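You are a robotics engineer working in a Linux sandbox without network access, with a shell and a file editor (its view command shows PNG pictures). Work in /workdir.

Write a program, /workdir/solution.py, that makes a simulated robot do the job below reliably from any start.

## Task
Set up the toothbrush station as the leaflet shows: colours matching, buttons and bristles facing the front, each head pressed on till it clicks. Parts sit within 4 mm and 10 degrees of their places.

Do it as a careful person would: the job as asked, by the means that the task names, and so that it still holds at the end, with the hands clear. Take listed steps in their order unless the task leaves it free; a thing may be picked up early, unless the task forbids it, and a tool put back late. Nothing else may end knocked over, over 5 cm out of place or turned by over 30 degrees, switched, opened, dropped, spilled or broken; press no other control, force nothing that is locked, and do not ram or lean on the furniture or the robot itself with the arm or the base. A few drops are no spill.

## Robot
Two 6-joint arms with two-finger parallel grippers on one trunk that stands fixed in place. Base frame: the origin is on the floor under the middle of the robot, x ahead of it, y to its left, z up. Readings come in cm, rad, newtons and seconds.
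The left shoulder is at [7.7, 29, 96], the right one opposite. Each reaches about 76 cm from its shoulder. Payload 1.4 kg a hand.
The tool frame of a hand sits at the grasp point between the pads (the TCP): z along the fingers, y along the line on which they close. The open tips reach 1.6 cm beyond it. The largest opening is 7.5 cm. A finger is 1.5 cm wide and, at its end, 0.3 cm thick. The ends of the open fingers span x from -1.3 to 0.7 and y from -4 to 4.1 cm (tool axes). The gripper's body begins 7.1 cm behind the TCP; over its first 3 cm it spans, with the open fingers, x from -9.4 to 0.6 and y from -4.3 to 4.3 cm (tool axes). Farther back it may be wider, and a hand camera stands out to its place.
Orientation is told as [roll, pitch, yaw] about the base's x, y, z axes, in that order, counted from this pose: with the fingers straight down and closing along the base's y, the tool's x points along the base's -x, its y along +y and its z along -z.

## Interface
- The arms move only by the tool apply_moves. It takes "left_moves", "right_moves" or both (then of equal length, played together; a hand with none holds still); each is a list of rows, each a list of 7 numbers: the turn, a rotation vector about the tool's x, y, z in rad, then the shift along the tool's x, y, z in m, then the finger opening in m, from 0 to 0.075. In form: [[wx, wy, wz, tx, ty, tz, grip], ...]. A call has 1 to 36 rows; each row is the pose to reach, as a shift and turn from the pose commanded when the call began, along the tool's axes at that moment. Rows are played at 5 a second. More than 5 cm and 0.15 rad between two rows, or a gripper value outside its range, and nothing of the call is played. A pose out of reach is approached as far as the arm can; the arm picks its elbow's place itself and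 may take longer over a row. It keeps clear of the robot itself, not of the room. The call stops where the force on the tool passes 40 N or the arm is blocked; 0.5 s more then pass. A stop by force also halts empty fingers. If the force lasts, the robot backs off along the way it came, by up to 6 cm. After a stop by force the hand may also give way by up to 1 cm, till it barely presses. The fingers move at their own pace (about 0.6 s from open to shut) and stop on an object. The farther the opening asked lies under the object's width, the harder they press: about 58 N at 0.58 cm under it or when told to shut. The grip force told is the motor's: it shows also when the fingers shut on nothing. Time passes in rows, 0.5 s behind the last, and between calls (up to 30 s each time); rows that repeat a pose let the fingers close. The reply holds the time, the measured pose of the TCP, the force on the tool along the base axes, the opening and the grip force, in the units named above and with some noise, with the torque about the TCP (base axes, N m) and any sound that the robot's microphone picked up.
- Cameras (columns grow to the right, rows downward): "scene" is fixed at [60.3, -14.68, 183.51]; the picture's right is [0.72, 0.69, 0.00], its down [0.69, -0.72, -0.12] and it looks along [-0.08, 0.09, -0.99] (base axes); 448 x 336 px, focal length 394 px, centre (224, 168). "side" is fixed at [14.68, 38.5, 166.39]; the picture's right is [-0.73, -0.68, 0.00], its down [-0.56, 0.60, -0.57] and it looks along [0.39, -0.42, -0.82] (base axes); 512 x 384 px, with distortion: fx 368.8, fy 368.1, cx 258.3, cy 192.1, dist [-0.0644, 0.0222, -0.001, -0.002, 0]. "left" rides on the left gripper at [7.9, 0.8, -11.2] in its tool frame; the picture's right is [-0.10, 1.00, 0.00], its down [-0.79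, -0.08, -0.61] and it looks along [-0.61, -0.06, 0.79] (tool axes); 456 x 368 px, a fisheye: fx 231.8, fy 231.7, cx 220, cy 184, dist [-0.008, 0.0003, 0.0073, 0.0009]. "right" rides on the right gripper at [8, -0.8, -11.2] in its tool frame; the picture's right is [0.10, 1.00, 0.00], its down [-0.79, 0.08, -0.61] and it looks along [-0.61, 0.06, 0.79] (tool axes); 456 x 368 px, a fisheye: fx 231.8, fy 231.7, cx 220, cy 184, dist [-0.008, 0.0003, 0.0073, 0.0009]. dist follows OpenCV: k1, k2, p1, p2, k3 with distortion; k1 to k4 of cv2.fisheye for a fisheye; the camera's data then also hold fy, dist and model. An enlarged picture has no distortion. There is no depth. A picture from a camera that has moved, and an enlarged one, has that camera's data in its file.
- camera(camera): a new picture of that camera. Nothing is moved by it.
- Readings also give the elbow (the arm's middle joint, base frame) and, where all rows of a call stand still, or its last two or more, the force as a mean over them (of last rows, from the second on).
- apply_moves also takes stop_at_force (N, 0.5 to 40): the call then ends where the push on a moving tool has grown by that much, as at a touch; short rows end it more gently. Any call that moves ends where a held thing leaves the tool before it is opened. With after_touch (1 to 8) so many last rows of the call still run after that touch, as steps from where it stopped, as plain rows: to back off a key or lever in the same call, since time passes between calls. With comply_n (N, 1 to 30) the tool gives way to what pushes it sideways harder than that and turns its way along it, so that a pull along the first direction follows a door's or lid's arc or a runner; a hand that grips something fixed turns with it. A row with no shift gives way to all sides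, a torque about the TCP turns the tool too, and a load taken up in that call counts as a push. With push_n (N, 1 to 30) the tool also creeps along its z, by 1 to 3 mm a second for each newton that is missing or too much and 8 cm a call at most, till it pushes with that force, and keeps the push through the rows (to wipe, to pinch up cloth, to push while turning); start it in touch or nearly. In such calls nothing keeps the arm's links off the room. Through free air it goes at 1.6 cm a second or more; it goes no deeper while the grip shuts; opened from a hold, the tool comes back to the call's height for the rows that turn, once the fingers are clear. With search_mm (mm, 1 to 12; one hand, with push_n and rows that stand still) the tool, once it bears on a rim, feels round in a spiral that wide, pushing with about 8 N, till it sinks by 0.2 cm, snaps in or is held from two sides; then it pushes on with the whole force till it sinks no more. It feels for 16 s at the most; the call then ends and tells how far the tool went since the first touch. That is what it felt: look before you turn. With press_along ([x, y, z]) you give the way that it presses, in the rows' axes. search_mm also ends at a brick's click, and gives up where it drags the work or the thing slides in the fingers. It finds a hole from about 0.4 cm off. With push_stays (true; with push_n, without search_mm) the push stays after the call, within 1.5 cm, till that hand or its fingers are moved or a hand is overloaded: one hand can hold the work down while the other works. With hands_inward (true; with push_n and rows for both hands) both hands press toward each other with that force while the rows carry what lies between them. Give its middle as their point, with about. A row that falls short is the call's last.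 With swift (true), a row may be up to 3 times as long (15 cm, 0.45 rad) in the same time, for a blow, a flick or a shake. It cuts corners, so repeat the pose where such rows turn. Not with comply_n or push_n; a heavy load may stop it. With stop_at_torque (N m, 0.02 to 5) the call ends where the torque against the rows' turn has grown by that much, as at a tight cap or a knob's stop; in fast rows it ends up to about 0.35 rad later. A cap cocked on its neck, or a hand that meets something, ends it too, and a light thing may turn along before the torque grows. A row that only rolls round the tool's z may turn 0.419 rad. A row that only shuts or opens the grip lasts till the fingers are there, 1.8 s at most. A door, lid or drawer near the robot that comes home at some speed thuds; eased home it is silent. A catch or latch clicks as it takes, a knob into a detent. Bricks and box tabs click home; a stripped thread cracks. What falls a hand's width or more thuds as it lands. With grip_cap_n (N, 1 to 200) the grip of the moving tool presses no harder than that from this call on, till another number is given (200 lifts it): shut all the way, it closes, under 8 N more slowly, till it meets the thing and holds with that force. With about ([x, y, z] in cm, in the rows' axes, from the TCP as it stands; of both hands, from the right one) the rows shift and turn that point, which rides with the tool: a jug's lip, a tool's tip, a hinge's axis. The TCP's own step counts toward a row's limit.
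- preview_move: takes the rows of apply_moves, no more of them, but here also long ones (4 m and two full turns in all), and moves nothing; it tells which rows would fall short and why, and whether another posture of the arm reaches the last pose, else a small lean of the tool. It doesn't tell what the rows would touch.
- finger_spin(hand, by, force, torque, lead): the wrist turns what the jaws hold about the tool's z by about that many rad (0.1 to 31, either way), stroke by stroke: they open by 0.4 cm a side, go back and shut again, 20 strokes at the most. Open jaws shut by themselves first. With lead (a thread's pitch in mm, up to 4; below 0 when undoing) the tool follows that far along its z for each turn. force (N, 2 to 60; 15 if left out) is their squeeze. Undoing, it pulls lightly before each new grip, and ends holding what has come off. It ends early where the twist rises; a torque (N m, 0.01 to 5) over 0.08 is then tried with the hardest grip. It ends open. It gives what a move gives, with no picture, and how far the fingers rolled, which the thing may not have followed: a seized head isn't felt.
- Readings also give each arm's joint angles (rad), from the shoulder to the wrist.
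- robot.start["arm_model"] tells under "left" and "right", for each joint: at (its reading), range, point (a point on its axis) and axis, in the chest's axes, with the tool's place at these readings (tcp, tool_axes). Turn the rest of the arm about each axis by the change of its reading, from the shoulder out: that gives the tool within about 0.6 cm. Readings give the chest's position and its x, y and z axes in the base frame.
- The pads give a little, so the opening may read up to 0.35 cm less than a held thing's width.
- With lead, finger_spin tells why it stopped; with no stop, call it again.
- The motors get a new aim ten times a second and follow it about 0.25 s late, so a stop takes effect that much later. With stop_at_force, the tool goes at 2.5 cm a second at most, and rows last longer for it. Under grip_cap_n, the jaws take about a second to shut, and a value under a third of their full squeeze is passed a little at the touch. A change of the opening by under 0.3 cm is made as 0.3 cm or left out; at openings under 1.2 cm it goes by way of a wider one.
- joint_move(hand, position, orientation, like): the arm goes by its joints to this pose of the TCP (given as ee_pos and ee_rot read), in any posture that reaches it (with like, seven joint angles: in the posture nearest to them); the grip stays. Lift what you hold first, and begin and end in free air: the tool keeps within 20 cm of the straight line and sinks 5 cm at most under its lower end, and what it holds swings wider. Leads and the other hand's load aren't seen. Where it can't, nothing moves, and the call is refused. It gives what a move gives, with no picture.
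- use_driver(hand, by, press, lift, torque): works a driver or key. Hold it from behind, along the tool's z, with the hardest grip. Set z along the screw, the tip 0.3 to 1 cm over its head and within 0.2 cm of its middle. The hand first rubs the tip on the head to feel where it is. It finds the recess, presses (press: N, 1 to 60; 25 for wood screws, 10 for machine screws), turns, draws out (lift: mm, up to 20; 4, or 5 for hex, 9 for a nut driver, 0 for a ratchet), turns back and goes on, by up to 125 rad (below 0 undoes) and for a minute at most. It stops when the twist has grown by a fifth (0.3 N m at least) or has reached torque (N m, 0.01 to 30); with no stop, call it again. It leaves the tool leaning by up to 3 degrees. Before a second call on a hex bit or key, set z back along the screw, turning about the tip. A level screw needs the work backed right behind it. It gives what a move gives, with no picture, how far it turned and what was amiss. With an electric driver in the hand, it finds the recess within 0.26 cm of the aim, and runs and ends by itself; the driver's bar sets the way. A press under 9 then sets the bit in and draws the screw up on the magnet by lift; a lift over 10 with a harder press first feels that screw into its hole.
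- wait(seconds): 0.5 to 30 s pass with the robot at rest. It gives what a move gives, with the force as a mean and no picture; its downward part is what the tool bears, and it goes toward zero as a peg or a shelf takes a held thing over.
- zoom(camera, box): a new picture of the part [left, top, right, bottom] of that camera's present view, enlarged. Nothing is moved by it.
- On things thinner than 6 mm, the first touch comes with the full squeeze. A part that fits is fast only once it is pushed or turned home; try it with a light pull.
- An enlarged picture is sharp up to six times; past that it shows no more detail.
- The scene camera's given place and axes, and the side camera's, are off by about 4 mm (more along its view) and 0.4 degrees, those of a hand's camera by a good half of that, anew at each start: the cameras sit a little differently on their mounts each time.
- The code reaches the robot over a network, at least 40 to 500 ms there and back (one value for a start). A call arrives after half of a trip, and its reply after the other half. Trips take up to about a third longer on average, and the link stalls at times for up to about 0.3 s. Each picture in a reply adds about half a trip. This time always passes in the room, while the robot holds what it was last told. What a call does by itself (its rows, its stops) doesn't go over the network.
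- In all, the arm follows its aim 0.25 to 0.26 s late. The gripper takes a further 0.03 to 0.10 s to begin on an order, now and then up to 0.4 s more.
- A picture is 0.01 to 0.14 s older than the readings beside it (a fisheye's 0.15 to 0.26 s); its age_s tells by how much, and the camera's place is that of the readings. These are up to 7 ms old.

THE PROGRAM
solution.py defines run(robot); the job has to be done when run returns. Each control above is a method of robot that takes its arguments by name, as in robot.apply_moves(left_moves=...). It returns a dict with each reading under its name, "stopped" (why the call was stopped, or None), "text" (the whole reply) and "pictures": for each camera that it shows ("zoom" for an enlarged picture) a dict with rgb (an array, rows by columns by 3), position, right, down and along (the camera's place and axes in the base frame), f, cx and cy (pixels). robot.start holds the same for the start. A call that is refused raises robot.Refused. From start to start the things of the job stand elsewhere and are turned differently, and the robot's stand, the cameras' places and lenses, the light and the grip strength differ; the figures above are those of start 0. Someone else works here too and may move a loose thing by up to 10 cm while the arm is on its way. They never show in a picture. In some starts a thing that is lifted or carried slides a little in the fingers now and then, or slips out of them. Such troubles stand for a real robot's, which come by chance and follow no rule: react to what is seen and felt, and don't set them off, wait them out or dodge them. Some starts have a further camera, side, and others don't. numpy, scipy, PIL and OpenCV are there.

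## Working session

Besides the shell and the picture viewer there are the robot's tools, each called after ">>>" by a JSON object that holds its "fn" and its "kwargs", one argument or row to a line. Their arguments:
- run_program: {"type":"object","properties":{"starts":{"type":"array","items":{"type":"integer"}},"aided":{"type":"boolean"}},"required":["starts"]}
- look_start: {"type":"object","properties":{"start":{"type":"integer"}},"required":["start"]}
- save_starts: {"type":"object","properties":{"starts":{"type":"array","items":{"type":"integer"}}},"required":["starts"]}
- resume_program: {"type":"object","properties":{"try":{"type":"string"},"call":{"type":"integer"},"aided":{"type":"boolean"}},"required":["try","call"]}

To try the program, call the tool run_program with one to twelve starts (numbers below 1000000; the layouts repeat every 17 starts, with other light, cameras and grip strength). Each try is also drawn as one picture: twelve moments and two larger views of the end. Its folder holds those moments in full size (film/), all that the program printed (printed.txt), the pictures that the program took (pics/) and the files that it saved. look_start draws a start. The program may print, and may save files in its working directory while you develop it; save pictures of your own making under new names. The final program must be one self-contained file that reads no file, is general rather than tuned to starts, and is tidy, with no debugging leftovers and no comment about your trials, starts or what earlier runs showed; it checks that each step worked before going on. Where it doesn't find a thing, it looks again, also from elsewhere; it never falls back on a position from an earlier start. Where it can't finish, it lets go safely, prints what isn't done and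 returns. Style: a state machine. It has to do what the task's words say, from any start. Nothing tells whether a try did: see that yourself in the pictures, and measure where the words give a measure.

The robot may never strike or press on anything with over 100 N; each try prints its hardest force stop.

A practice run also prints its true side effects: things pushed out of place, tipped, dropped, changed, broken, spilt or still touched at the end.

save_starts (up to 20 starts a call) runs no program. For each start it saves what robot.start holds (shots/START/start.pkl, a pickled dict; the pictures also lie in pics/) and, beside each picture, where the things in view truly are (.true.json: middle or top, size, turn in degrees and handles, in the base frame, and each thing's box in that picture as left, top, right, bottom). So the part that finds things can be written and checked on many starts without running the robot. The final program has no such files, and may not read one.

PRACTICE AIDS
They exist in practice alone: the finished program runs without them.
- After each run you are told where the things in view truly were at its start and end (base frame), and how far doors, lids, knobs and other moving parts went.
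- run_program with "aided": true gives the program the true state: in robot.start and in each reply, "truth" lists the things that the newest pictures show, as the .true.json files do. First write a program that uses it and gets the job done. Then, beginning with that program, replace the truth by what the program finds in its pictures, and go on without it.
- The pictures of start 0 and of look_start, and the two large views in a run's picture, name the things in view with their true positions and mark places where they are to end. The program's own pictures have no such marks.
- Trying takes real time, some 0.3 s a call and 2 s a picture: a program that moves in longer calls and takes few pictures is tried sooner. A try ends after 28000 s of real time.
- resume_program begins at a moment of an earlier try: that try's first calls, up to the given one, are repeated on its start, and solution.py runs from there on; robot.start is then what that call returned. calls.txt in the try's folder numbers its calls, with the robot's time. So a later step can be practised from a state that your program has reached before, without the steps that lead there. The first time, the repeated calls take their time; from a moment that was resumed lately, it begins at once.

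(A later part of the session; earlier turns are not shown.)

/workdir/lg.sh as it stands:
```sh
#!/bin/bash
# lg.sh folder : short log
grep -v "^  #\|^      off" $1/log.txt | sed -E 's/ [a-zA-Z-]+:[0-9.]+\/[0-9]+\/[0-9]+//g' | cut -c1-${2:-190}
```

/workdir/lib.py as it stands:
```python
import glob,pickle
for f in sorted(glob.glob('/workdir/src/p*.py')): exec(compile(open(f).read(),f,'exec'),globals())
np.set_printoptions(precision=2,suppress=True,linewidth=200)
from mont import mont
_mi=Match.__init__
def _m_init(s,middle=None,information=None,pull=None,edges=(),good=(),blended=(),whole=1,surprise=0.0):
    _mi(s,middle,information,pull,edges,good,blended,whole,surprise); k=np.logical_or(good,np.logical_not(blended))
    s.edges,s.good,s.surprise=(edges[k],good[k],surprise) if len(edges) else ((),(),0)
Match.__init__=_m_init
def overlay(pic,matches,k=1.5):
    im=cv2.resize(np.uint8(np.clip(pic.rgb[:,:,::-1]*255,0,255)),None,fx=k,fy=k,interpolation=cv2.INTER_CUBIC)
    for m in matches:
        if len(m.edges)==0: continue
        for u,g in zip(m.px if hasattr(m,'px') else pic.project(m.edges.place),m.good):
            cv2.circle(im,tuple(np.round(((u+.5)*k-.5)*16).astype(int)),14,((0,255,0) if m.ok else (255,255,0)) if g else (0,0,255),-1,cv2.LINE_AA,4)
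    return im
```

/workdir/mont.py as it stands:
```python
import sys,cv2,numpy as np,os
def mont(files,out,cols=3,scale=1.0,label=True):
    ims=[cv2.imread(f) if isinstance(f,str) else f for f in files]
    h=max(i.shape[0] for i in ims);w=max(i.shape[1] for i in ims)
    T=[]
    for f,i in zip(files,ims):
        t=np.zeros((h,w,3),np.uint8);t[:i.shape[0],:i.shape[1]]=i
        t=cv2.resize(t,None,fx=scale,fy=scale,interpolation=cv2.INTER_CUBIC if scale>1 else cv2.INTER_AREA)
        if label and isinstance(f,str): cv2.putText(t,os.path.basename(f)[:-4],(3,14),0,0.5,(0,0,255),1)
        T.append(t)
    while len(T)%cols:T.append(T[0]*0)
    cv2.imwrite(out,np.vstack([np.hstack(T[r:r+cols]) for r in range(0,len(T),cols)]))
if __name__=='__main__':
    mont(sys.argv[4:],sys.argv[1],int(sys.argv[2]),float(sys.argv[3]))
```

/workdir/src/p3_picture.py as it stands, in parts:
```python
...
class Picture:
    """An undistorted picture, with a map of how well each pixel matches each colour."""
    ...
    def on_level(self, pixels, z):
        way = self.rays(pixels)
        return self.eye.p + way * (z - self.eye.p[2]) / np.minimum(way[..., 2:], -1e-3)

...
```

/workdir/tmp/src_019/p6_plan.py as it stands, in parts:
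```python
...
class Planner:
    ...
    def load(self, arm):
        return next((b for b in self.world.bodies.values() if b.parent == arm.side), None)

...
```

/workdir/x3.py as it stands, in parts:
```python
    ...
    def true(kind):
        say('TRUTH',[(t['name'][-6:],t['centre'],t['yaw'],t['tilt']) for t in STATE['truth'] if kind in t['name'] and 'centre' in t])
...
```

```bash
cd /workdir && ls shots/; ls shots/11/pics shots/3/pics shots/1/pics | head -40; python3 mont.py tmp/m.png 3 1.15 shots/11/pics/000_scene.png shots/11/pics/000_right.png shots/11/pics/000_left.png shots/0/pics/000_scene.png shots/0/pics/000_right.png shots/0/pics/000_side.png; python3 - <<'EOF'
import pickle,glob,json
for k in sorted(glob.glob('shots/*'),key=lambda s:int(s.split('/')[1])):
    s=pickle.load(open(k+'/start.pkl','rb'))
    b=[t['centre'] for f in glob.glob(k+'/pics/*.true.json') for t in json.load(open(f))['things'] if 'board' in t['name'] or 'station' in t['name']]
    print(k,b[:1],s['left_ee_pos'],s['right_ee_pos'],s['right_elbow'],s['right_ee_rot'])
EOF
```

```text
0
1
10
11
12
13
14
15
16
2
3
4
5
6
7
8
9
shots/1/pics:
000_left.json
000_left.png
000_left.true.json
000_right.json
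000_right.png
000_right.true.json
000_scene.json
000_scene.png
000_scene.true.json
000_side.json
000_side.png
000_side.true.json

shots/11/pics:
000_left.json
000_left.png
000_left.true.json
000_right.json
000_right.png
000_right.true.json
000_scene.json
000_scene.png
000_scene.true.json
000_side.json
000_side.png
000_side.true.json

shots/3/pics:
000_left.json
000_left.png
000_left.true.json
000_right.json
000_right.png
000_right.true.json
000_scene.json
000_scene.png
000_scene.true.json
000_side.json
000_side.png
shots/0 [[52.0, -1.0, 76.7]] [31.12, 12.14, 97.92] [25.69, -46.55, 101.91] [9.6, -32.49, 122.31] [-0.005, 0.009, -0.011]
shots/1 [[47.0, 9.0, 76.7]] [35.63, 26.18, 97.84] [28.41, -42.0, 97.73] [10.0, -31.79, 122.31] [-0.005, 0.014, -0.009]
shots/2 [] [22.28, 50.37, 97.8] [28.9, -41.5, 97.63] [10.3, -31.81, 122.31] [-0.005, 0.011, -0.008]
shots/3 [[42.0, 14.0, 76.7]] [34.17, 26.46, 99.97] [27.04, -4.65, 97.86] [13.5, -22.49, 121.01] [0.001, -0.007, 0.007]
shots/4 [[52.0, -1.0, 76.7]] [31.5, 11.54, 97.86] [25.83, -46.14, 97.82] [9.4, -32.32, 122.29] [-0.002, 0.012, -0.009]
shots/5 [[42.0, 9.0, 76.7]] [34.18, 21.72, 102.75] [28.92, -41.35, 97.79] [10.18, -31.69, 122.29] [-0.006, 0.009, -0.009]
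shots/6 [[42.0, 9.0, 76.7]] [31.48, 24.06, 101.12] [28.79, -41.53, 97.8] [10.21, -31.81, 122.3] [-0.002, 0.011, -0.009]
shots/7 [] [26.39, 45.98, 97.67] [25.71, -46.4, 97.88] [9.4, -32.27, 122.29] [-0.005, 0.009, -0.011]
shots/8 [[57.0, -1.0, 76.7]] [31.1, 12.33, 97.87] [25.88, -46.15, 102.44] [9.51, -32.31, 122.28] [-0.007, 0.0, -0.009]
shots/9 [[47.0, -1.0, 76.7]] [30.95, 13.15, 97.86] [26.2, -45.92, 97.83] [9.6, -32.3, 122.31] [-0.003, 0.008, -0.009]
shots/10 [[47.0, 4.0, 76.7]] [29.49, 15.8, 97.86] [27.14, -44.06, 97.57] [9.61, -32.01, 122.31] [-0.004, 0.01, -0.009]
shots/11 [[52.0, 14.0, 76.7]] [32.71, 22.43, 97.85] [27.04, -3.5, 97.94] [13.9, -21.78, 120.7] [0.01, 0.002, 0.01]
shots/12 [] [24.01, 48.44, 102.44] [27.89, -43.77, 97.77] [10.1, -32.11, 122.32] [-0.003, 0.008, -0.01]
shots/13 [[42.0, 9.0, 76.7]] [32.0, 23.17, 101.87] [28.9, -41.85, 97.61] [10.2, -31.81, 122.3] [-0.005, 0.004, -0.012]
shots/14 [[47.0, 4.0, 76.7]] [30.65, 13.28, 101.53] [26.9, -44.28, 97.61] [9.51, -32.0, 122.31] [-0.004, 0.01, -0.009]
shots/15 [[52.0, -1.0, 76.7]] [30.62, 13.66, 100.39] [25.81, -46.45, 97.74] [9.39, -32.3, 122.3] [-0.005, 0.007, -0.009]
shots/16 [[47.0, -1.0, 76.7]] [29.89, 14.88, 97.86] [25.69, -46.23, 97.71] [9.41, -32.29, 122.3] [0.0, 0.01, -0.009]
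```

View /workdir/tmp/m.png

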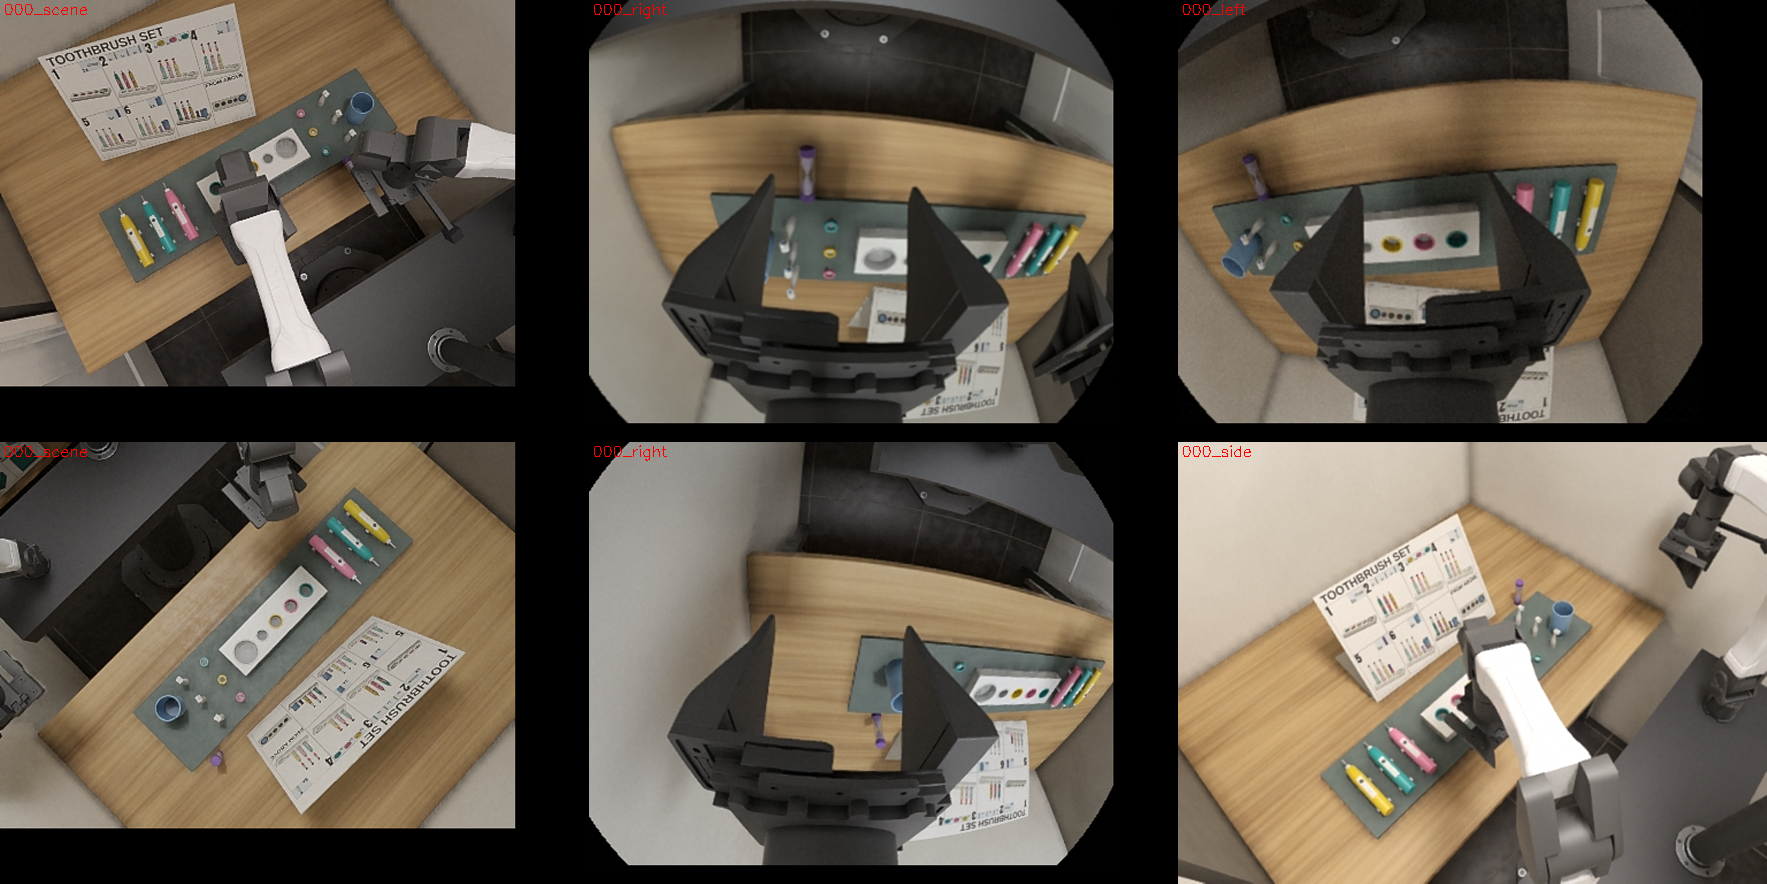

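```bash
cd /workdir && python3 - <<'EOF'
from replay import *
for k,cam,px in ((0,'scene',[(38,733-442),(125,826-442),(515,725-442),(405,826-442),(515,535-442),(420,0)]),(11,'scene',[(88,372),(0,220),(383,0),(475,125),(0,95)]),(0,'side',[(1664-1178,611-442),(1472-1178,505-442),(0,680-442)])):
    s=pickle.load(open('shots/%d/start.pkl'%k,'rb')); p=Picture(s['pictures'][cam]); print(k,cam,p.on_level(np.array(px)/1.15,74.).round(1).tolist())
EOF
./lg.sh runs/020_start1 | sed -n '1,12p;24,45p' ; grep -B1 "did not get" runs/020_start1/log.txt | cut -c1-250
```

```text
0 scene [[30.1, -58.3, 74.0], [60.2, -58.7, 74.0], [110.5, 21.6, 74.0], [107.0, -13.7, 74.0], [80.4, 57.5, 74.0], [46.9, 59.5, 74.0]]
11 scene [[30.9, 72.1, 74.0], [75.2, 75.4, 74.0], [77.4, -44.9, 74.0], [33.2, -44.3, 74.0], [107.0, 61.6, 74.0]]
0 side [[30.7, -59.0, 74.0], [105.7, -57.7, 74.0], [110.5, 47.8, 74.0]]
== SURVEY #0  cpu1 real0
fingers left 1.00/1.9/100 [ 0.4  -0.09  0.11]
v002 #4 l f212 hand 0.37 1.07 *board:0.87/3/60 
fingers right 1.00/0.9/100 [ 0.15 -0.09 -0.11]
v004 #8 r f212 hand 0.12 1.64 *board:1.00/5/52 
v005 #10 r f212 hand 0.49 0.24 *station:1.00/2/53 
v006 #11 r f377 hand 0.00 0.00 *station:1.00/12/96 
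v007 #13 r f212 hand 0.32 0.90 *station:1.00/3/29 
v008 #14 r f445 hand 0.14 0.19 *station:1.00/4/25 
v009 #16 r f212 hand 0.20 0.29 *station:0.96/3/69 
v010 #17 r f411 hand 0.07 0.12 *station:0.97/5/110 
v011 #19 r f212 hand 0.09 0.17 *station:0.99/2/77 
v022 #36 l f435 hand 0.00 0.00 *station:0.00/0/0 
v023 #38 l f212 hand 0.36 0.40 *station:1.00/4/55 
v024 #39 l f390 hand 0.03 0.18 *station:0.92/6/36 
    beaker False [ 66.27 -30.01  76.36] [-0.99  0.14  0.  ] [-0.08 -0.59 -0.8 ]
    tH False [46.99 36.8  76.69] [ 1.   -0.01  0.  ] [ 0.    0.83 -0.56]
    pH False [47.13 30.85 76.49] [1.   0.05 0.  ] [ 0. -0. -1.]
    yH False [48.   41.05 79.34] [-0.68 -0.43  0.59] [-0.55  0.83 -0.03]
    timer False [ 35.14 -25.96  77.9 ] [0. 0. 1.] [ 0.96 -0.29 -0.  ]
    ring-t False [41.37 -9.3  76.35] [-0.34 -0.29  0.9 ] [ 0.94 -0.03  0.34]
    ring-p False [53.7  -8.88 75.96] [0. 0. 1.] [-0.63  0.77  0.  ]
    ring-y False [46.91 42.14 76.9 ] [0.08 1.   0.  ] [-0.99  0.08 -0.14]
    head-t False [ 41.4  -15.58  78.35] [0. 0. 1.] [-0.03  1.    0.  ]
    head-p False [ 47.29 -15.6   78.3 ] [0. 0. 1.] [-1.   -0.02 -0.  ]
    head-y False [ 53.83 -15.55  77.96] [0. 0. 1.] [-0.81  0.58  0.  ]
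    table [ 0.    0.   73.46] -0.0007801966700924368
    station [46.81  9.36 77.57] 1.1430595986121261
    board [47.24  9.34 74.66] 0.9803433279962235
    leaflet [66.67  7.67 73.45] -7.019656290823505
== SEARCH #39 tH cpu32 real69
v025 #41 l f373 hand 0.23 0.74 *tH:0.84/1/150 tH d[-2.  -0.3 -1.5] T[-5  0  3] yaw -113/0 tilt 91/90
    tH True [46.87 36.8  76.54] [ 1.    0.02 -0.01] [-0.   -0.05 -1.  ]
== SEARCH #41 pH cpu35 real79
  #223 t468 r n26 d67.85 g7.50  [ 30.22 -41.32 105.99] F [ 7.6 14.4  5.5] op 7.36 0.1   
!!!! SETBACK the right arm did not get where it was sent
--
  #226 t475 r n19 d50.81 g7.50  [ 45.51   5.25 102.19] F [-2.2 -2.3 -0.9] op 7.5 0.0   
!!!! SETBACK the right arm did not get where it was sent
--
  #264 t553 r n24 d62.59 g7.50  [37.2  19.66 97.39] F [0.7 0.2 0.7] op 7.5 0.0   
!!!! SETBACK the right arm did not get where it was sent
```

```bash
cd /workdir && ./lg.sh runs/020_start1 | sed -n '/== PLAN/,$p' | head -150
```

```text
== PLAN #120  cpu89 real208
   plan tH left h5.7 p75 y20 None
== FETCH #120 tH cpu92 real212
v066 #123 l f445 hand 0.13 0.31 *tH:0.98/1/223 tH d[ 0. -0. -0.] T[-1  0  0] yaw -99/0 tilt 91/90
v067 #126 l f373 hand 0.06 0.17 *tH:0.79/1/141 tH d[-0. -0. -0.] T[-1  0  0] yaw -99/0 tilt 91/90
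v068 #132 l f408 hand 0.10 0.09 *tH:0.75/1/126 tH d[-0.5  0.3 -0.7] T[0 0 1] yaw -94/0 tilt 90/90
   held [-1.   -0.37  5.62] planned [-0.92 -0.33  5.66] [-0.18  0.49 -0.49]
== CARRY #132 tH cpu94 real223
== ALIGN #134 tH cpu97 real232
v069 #135 l f318 hand 0.28 0.28 *station:0.94/3/53 *tH:0.93/1/112 tH d[ 0.7 -2.1 -2.5] T[0 0 0] yaw 0/-1 tilt 1/1
v070 #136 r f584 hand 0.29 0.25 *station:1.00/3/170 *tH:0.92/1/118 tH d[0.7 0.1 0. ] T[0 0 0] yaw 0/-1 tilt 1/1
   misfit [0.13 2.95 0.91] [-0.99  1.08 29.51] doubt 0.47  True
== INSERT #136 tH cpu98 real234
   misfit [0.1  0.03 0.44] [0.36 0.92 0.28] doubt 0.86  True
== RELEASE #150 tH cpu98 real243
v071 #154 l f455 hand 0.07 0.07 *station:0.00/0/0 *tH:0.97/1/209 tH d[ 0.6 -0.2  0.2] T[ 0 -1  1] yaw 1/0 tilt 0/0
v072 #155 r f691 hand 0.04 0.01 *station:1.00/2/205 *tH:0.93/1/107 tH d[0.6 0.1 0.1] T[ 0 -1  1] yaw 1/0 tilt 0/0
   misfit [0.1  0.02 0.15] [ 0.97 -0.14  0.22] doubt 0.74  True
== PLAN #155  cpu99 real247
   plan pH left h4.4 p70 y10 None
== FETCH #155 pH cpu100 real248
v073 #158 l f433 hand 0.11 0.15 *pH:0.99/1/217 pH d[-0.  0. -0.] T[-1  0  0] yaw -96/0 tilt 90/90
v074 #161 l f372 hand 0.13 0.11 *pH:0.94/3/145 pH d[0. 0. 0.] T[-1  0  0] yaw -96/0 tilt 90/90
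v075 #165 l f392 hand 0.07 0.09 *pH:0.99/5/81 pH d[2.7 0.4 0.4] T[-1  0 -1] yaw -105/0 tilt 91/89
   held [-0.21 -0.04  4.47] planned [-0.28 -0.05  4.4 ] [ 0.26 -1.52 -0.34]
== CARRY #165 pH cpu103 real261
== ALIGN #167 pH cpu111 real281
v076 #168 l f317 hand 0.07 0.12 *station:1.00/1/29 *pH:0.78/1/74 pH d[ 0.3 -0.3 -0.1] T[ 1 -2  0] yaw 0/0 tilt 1/1
v077 #169 r f577 hand 0.18 0.13 *station:0.99/2/176 *pH:0.93/2/107 pH d[0.2 0.3 0.1] T[ 1 -1  0] yaw 0/0 tilt 1/1
   misfit [0.32 3.08 1.01] [ 2.36  1.96 30.81] doubt 0.55  True
== INSERT #169 pH cpu112 real283
   misfit [0.17 0.02 0.31] [0.03 1.72 0.18] doubt 0.86  True
== RELEASE #193 pH cpu112 real300
v078 #197 l f459 hand 0.04 0.08 *station:0.00/0/0 *pH:0.98/1/212 pH d[ 0.2 -0.4  0.2] T[-1 -1  1] yaw 0/0 tilt 0/0
v079 #198 r f681 hand 0.02 0.03 *station:1.00/1/206 *pH:0.98/2/107 pH d[0.8 0.1 0.2] T[ 0 -1  1] yaw 0/0 tilt 0/0
   misfit [0.1  0.04 0.09] [ 0.95 -0.12  0.37] doubt 0.58  True
== PLAN #198  cpu113 real305
   plan yH left h5.7 p75 y10 None
== FETCH #198 yH cpu114 real306
v080 #201 l f437 hand 0.25 0.12 *yH:0.97/2/225 yH d[ 0.1 -0.   0. ] T[-1  0  0] yaw -95/0 tilt 90/90
v081 #204 l f374 hand 0.25 0.16 *yH:0.92/4/183 yH d[-0.  0.  0.] T[-1  0  0] yaw -95/0 tilt 90/90
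v082 #210 l f398 hand 0.06 0.15 *yH:0.96/1/136 yH d[ 0.5  0.3 -0. ] T[-1  1  1] yaw -95/0 tilt 90/90
   held [-0.89 -0.16  5.89] planned [-0.96 -0.17  5.66] [ 0.06 -0.58 -0.54]
== CARRY #210 yH cpu117 real322
!!!! SETBACK stopped in row 7 (left hand): the held thing left the tool; the commanded pose is now the measured one
== RECOVER #211 yH cpu122 real332
== SEARCH #215 yH cpu122 real335
v083 #218 r f212 hand 0.18 0.11 *station:0.96/1/53 
v084 #219 r f805 hand 0.09 0.07 *station:1.00/2/57 
v085 #221 r f212 hand 0.20 0.54 *station:1.00/2/59 
v086 #222 r f618 hand 0.14 0.30 *station:0.94/3/66 
!!!! SETBACK the right arm did not get where it was sent
== RECOVER #223 yH cpu124 real345
== SEARCH #225 yH cpu124 real346
!!!! SETBACK the right arm did not get where it was sent
== RECOVER #226 yH cpu124 real347
== SEARCH #228 yH cpu124 real348
v087 #230 r f212 hand 0.14 0.27 *station:0.96/2/57 
v088 #231 r f849 hand 0.09 0.08 *station:1.00/2/51 
v089 #233 r f212 hand 0.23 0.82 *station:0.92/4/62 
v090 #234 r f825 hand 0.12 0.06 *station:0.96/9/79 
v091 #237 l f212 hand 0.15 0.50 *station:1.00/2/56 
v092 #238 l f414 hand 0.04 0.16 *station:0.97/3/62 
v093 #241 l f212 hand 0.15 0.39 *station:0.98/3/44 
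v094 #242 l f405 hand 0.05 0.15 *station:0.82/4/40 
    yH False [51.75 36.49 76.87] [ 1.   -0.06  0.  ] [-0.06 -0.99 -0.09]
== SEARCH #242 yH cpu130 real365
v095 #244 l f394 hand 0.09 0.22 *yH:0.92/1/103 yH d[ 1.2 -0.1 -1.8] T[0 0 0] yaw 92/-8 tilt 96/94
v096 #246 l f411 hand 0.12 0.41 *yH:0.98/1/186 yH d[-0.7 -0.2 -0.4] T[ 0  0 -1] yaw 92/-8 tilt 95/94
    yH True [51.79 36.46 76.64] [ 1.   -0.02 -0.08] [-0.03  0.78 -0.62]
== PLAN #246  cpu133 real374
   plan yH left h6.3 p100 y-50 (array([54.13, 28.32, 76.41]), array([-0.08,  1.  ,  0.  ]))
== FETCH #246 yH cpu134 real375
v097 #248 l f473 hand 0.07 0.08 *yH:0.89/2/186 yH d[ 0.1  0.2 -0. ] T[ 0  0 -1] yaw 91/-8 tilt 94/94
v098 #251 l f414 hand 0.09 0.06 *yH:0.91/2/151 yH d[-0.1 -0.  -0.1] T[ 0  0 -1] yaw 91/-8 tilt 95/94
v099 #257 l f458 hand 0.01 0.03 *yH:0.93/1/127 yH d[-0.1  0.2  0.3] T[ 1 -1  1] yaw 92/-8 tilt 95/95
   held [-0.55  0.64  6.07] planned [-0.58  0.69  6.34] [ 0.55  0.39 -0.41]
== STAGE #257 yH cpu135 real385
!!!! SETBACK stopped in row 19 (left hand): the held thing left the tool; the commanded pose is now the measured one
== RECOVER #258 yH cpu135 real388
== SEARCH #262 yH cpu135 real390
!!!! SETBACK the right arm did not get where it was sent
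== RECOVER #264 yH cpu136 real393
== SEARCH #267 yH cpu136 real395
v100 #269 r f212 hand 0.35 0.44 *station:0.98/4/64 
v101 #270 r f616 hand 0.04 0.12 *station:0.98/3/50 
v102 #272 r f212 hand 0.29 0.54 *station:0.96/4/45 
v103 #273 r f607 hand 0.04 0.20 *station:0.98/2/46 
v104 #276 l f212 hand 0.18 0.48 *station:0.98/4/57 
v105 #277 l f345 hand 0.03 0.09 *station:0.98/2/62 
v106 #279 l f212 hand 0.21 0.60 *station:0.87/3/75 
v107 #280 l f392 hand 0.05 0.19 *station:0.00/0/0 
    yH False [52.41 35.41 76.06] [0.02 1.   0.  ] [ 0.6  -0.01 -0.8 ]
== SEARCH #280 yH cpu141 real411
v108 #282 l f388 hand 0.16 0.13 *yH:0.90/3/181 yH d[2.1 5.8 4.1] T[ 0 -3  0] yaw 1/89 tilt 90/90
    yH True [52.59 35.92 76.46] [0.01 1.   0.  ] [ 0.09 -0.   -1.  ]
== PLAN #282  cpu143 real415
   plan yH left h5.9 p65 y0 None
== FETCH #282 yH cpu144 real416
v109 #284 l f421 hand 0.13 0.14 *yH:0.98/2/220 yH d[ 0.   0.4 -0. ] T[ 0 -2  0] yaw 4/89 tilt 90/90
v110 #287 l f356 hand 0.13 0.13 *yH:0.99/3/188 yH d[ 0.2 -0.2 -0.3] T[ 0 -2  0] yaw 5/89 tilt 90/90
v111 #293 l f377 hand 0.02 0.03 *yH:0.98/2/124 yH d[-0.1  0.3  0.6] T[ 0 -3  1] yaw 2/89 tilt 89/89
   held [-0.87 -0.09  5.71] planned [-1.03  0.    5.88] [-0.03 -0.16  5.4 ]
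== CARRY #293 yH cpu145 real426
!!!! SETBACK stopped in row 9 (left hand): the held thing left the tool; the commanded pose is now the measured one
== FINISH #294  cpu150 real437
v112 #297 l f278 hand 0.16 0.12 *yH:0.00/0/53 yH d[1.  1.2 0.7] T[-142    1  -58] yaw 169/0 tilt 90/0
real 450.4009575843811 cpu 151.318506227
```

```bash
cd /workdir; ls; ls runs | tail -12; wc -l src/*.py
```

```text
a1.py
a1b.py
a2.py
a3.py
a4.py
a5.py
a6.py
a7.py
a8.py
build.py
c1.py
c2.py
c3.py
dev.py
e_cal.py
e_zoom.py
ed.py
f1.py
g1.py
g2.py
g3.py
g4.py
k1.py
k2.py
k3.py
kin.py
lg.sh
lib.py
log.txt
mkexp.py
mont.py
offline.py
pics
r1.py
rect.py
replay.py
runs
seq.py
shots
solution.py
src
start0
t1.py
tmp
v0.py
x1.py
x2.py
x3.py
x4.py
x5.py
xlib.py
z1.py
013_start9
014_start9
015_start9
016_start9
017_start9
018_start5
018_start9
019_start9
020_start1
020_start11
020_start6
020_start8
   170 src/p1_math.py
   290 src/p2_shapes.py
   153 src/p3_picture.py
   213 src/p4_arm.py
   312 src/p5_world.py
   281 src/p6_plan.py
   157 src/p7_rig.py
   271 src/p8_scout.py
   159 src/p9_skills.py
   365 src/pa_task.py
  2371 total
```

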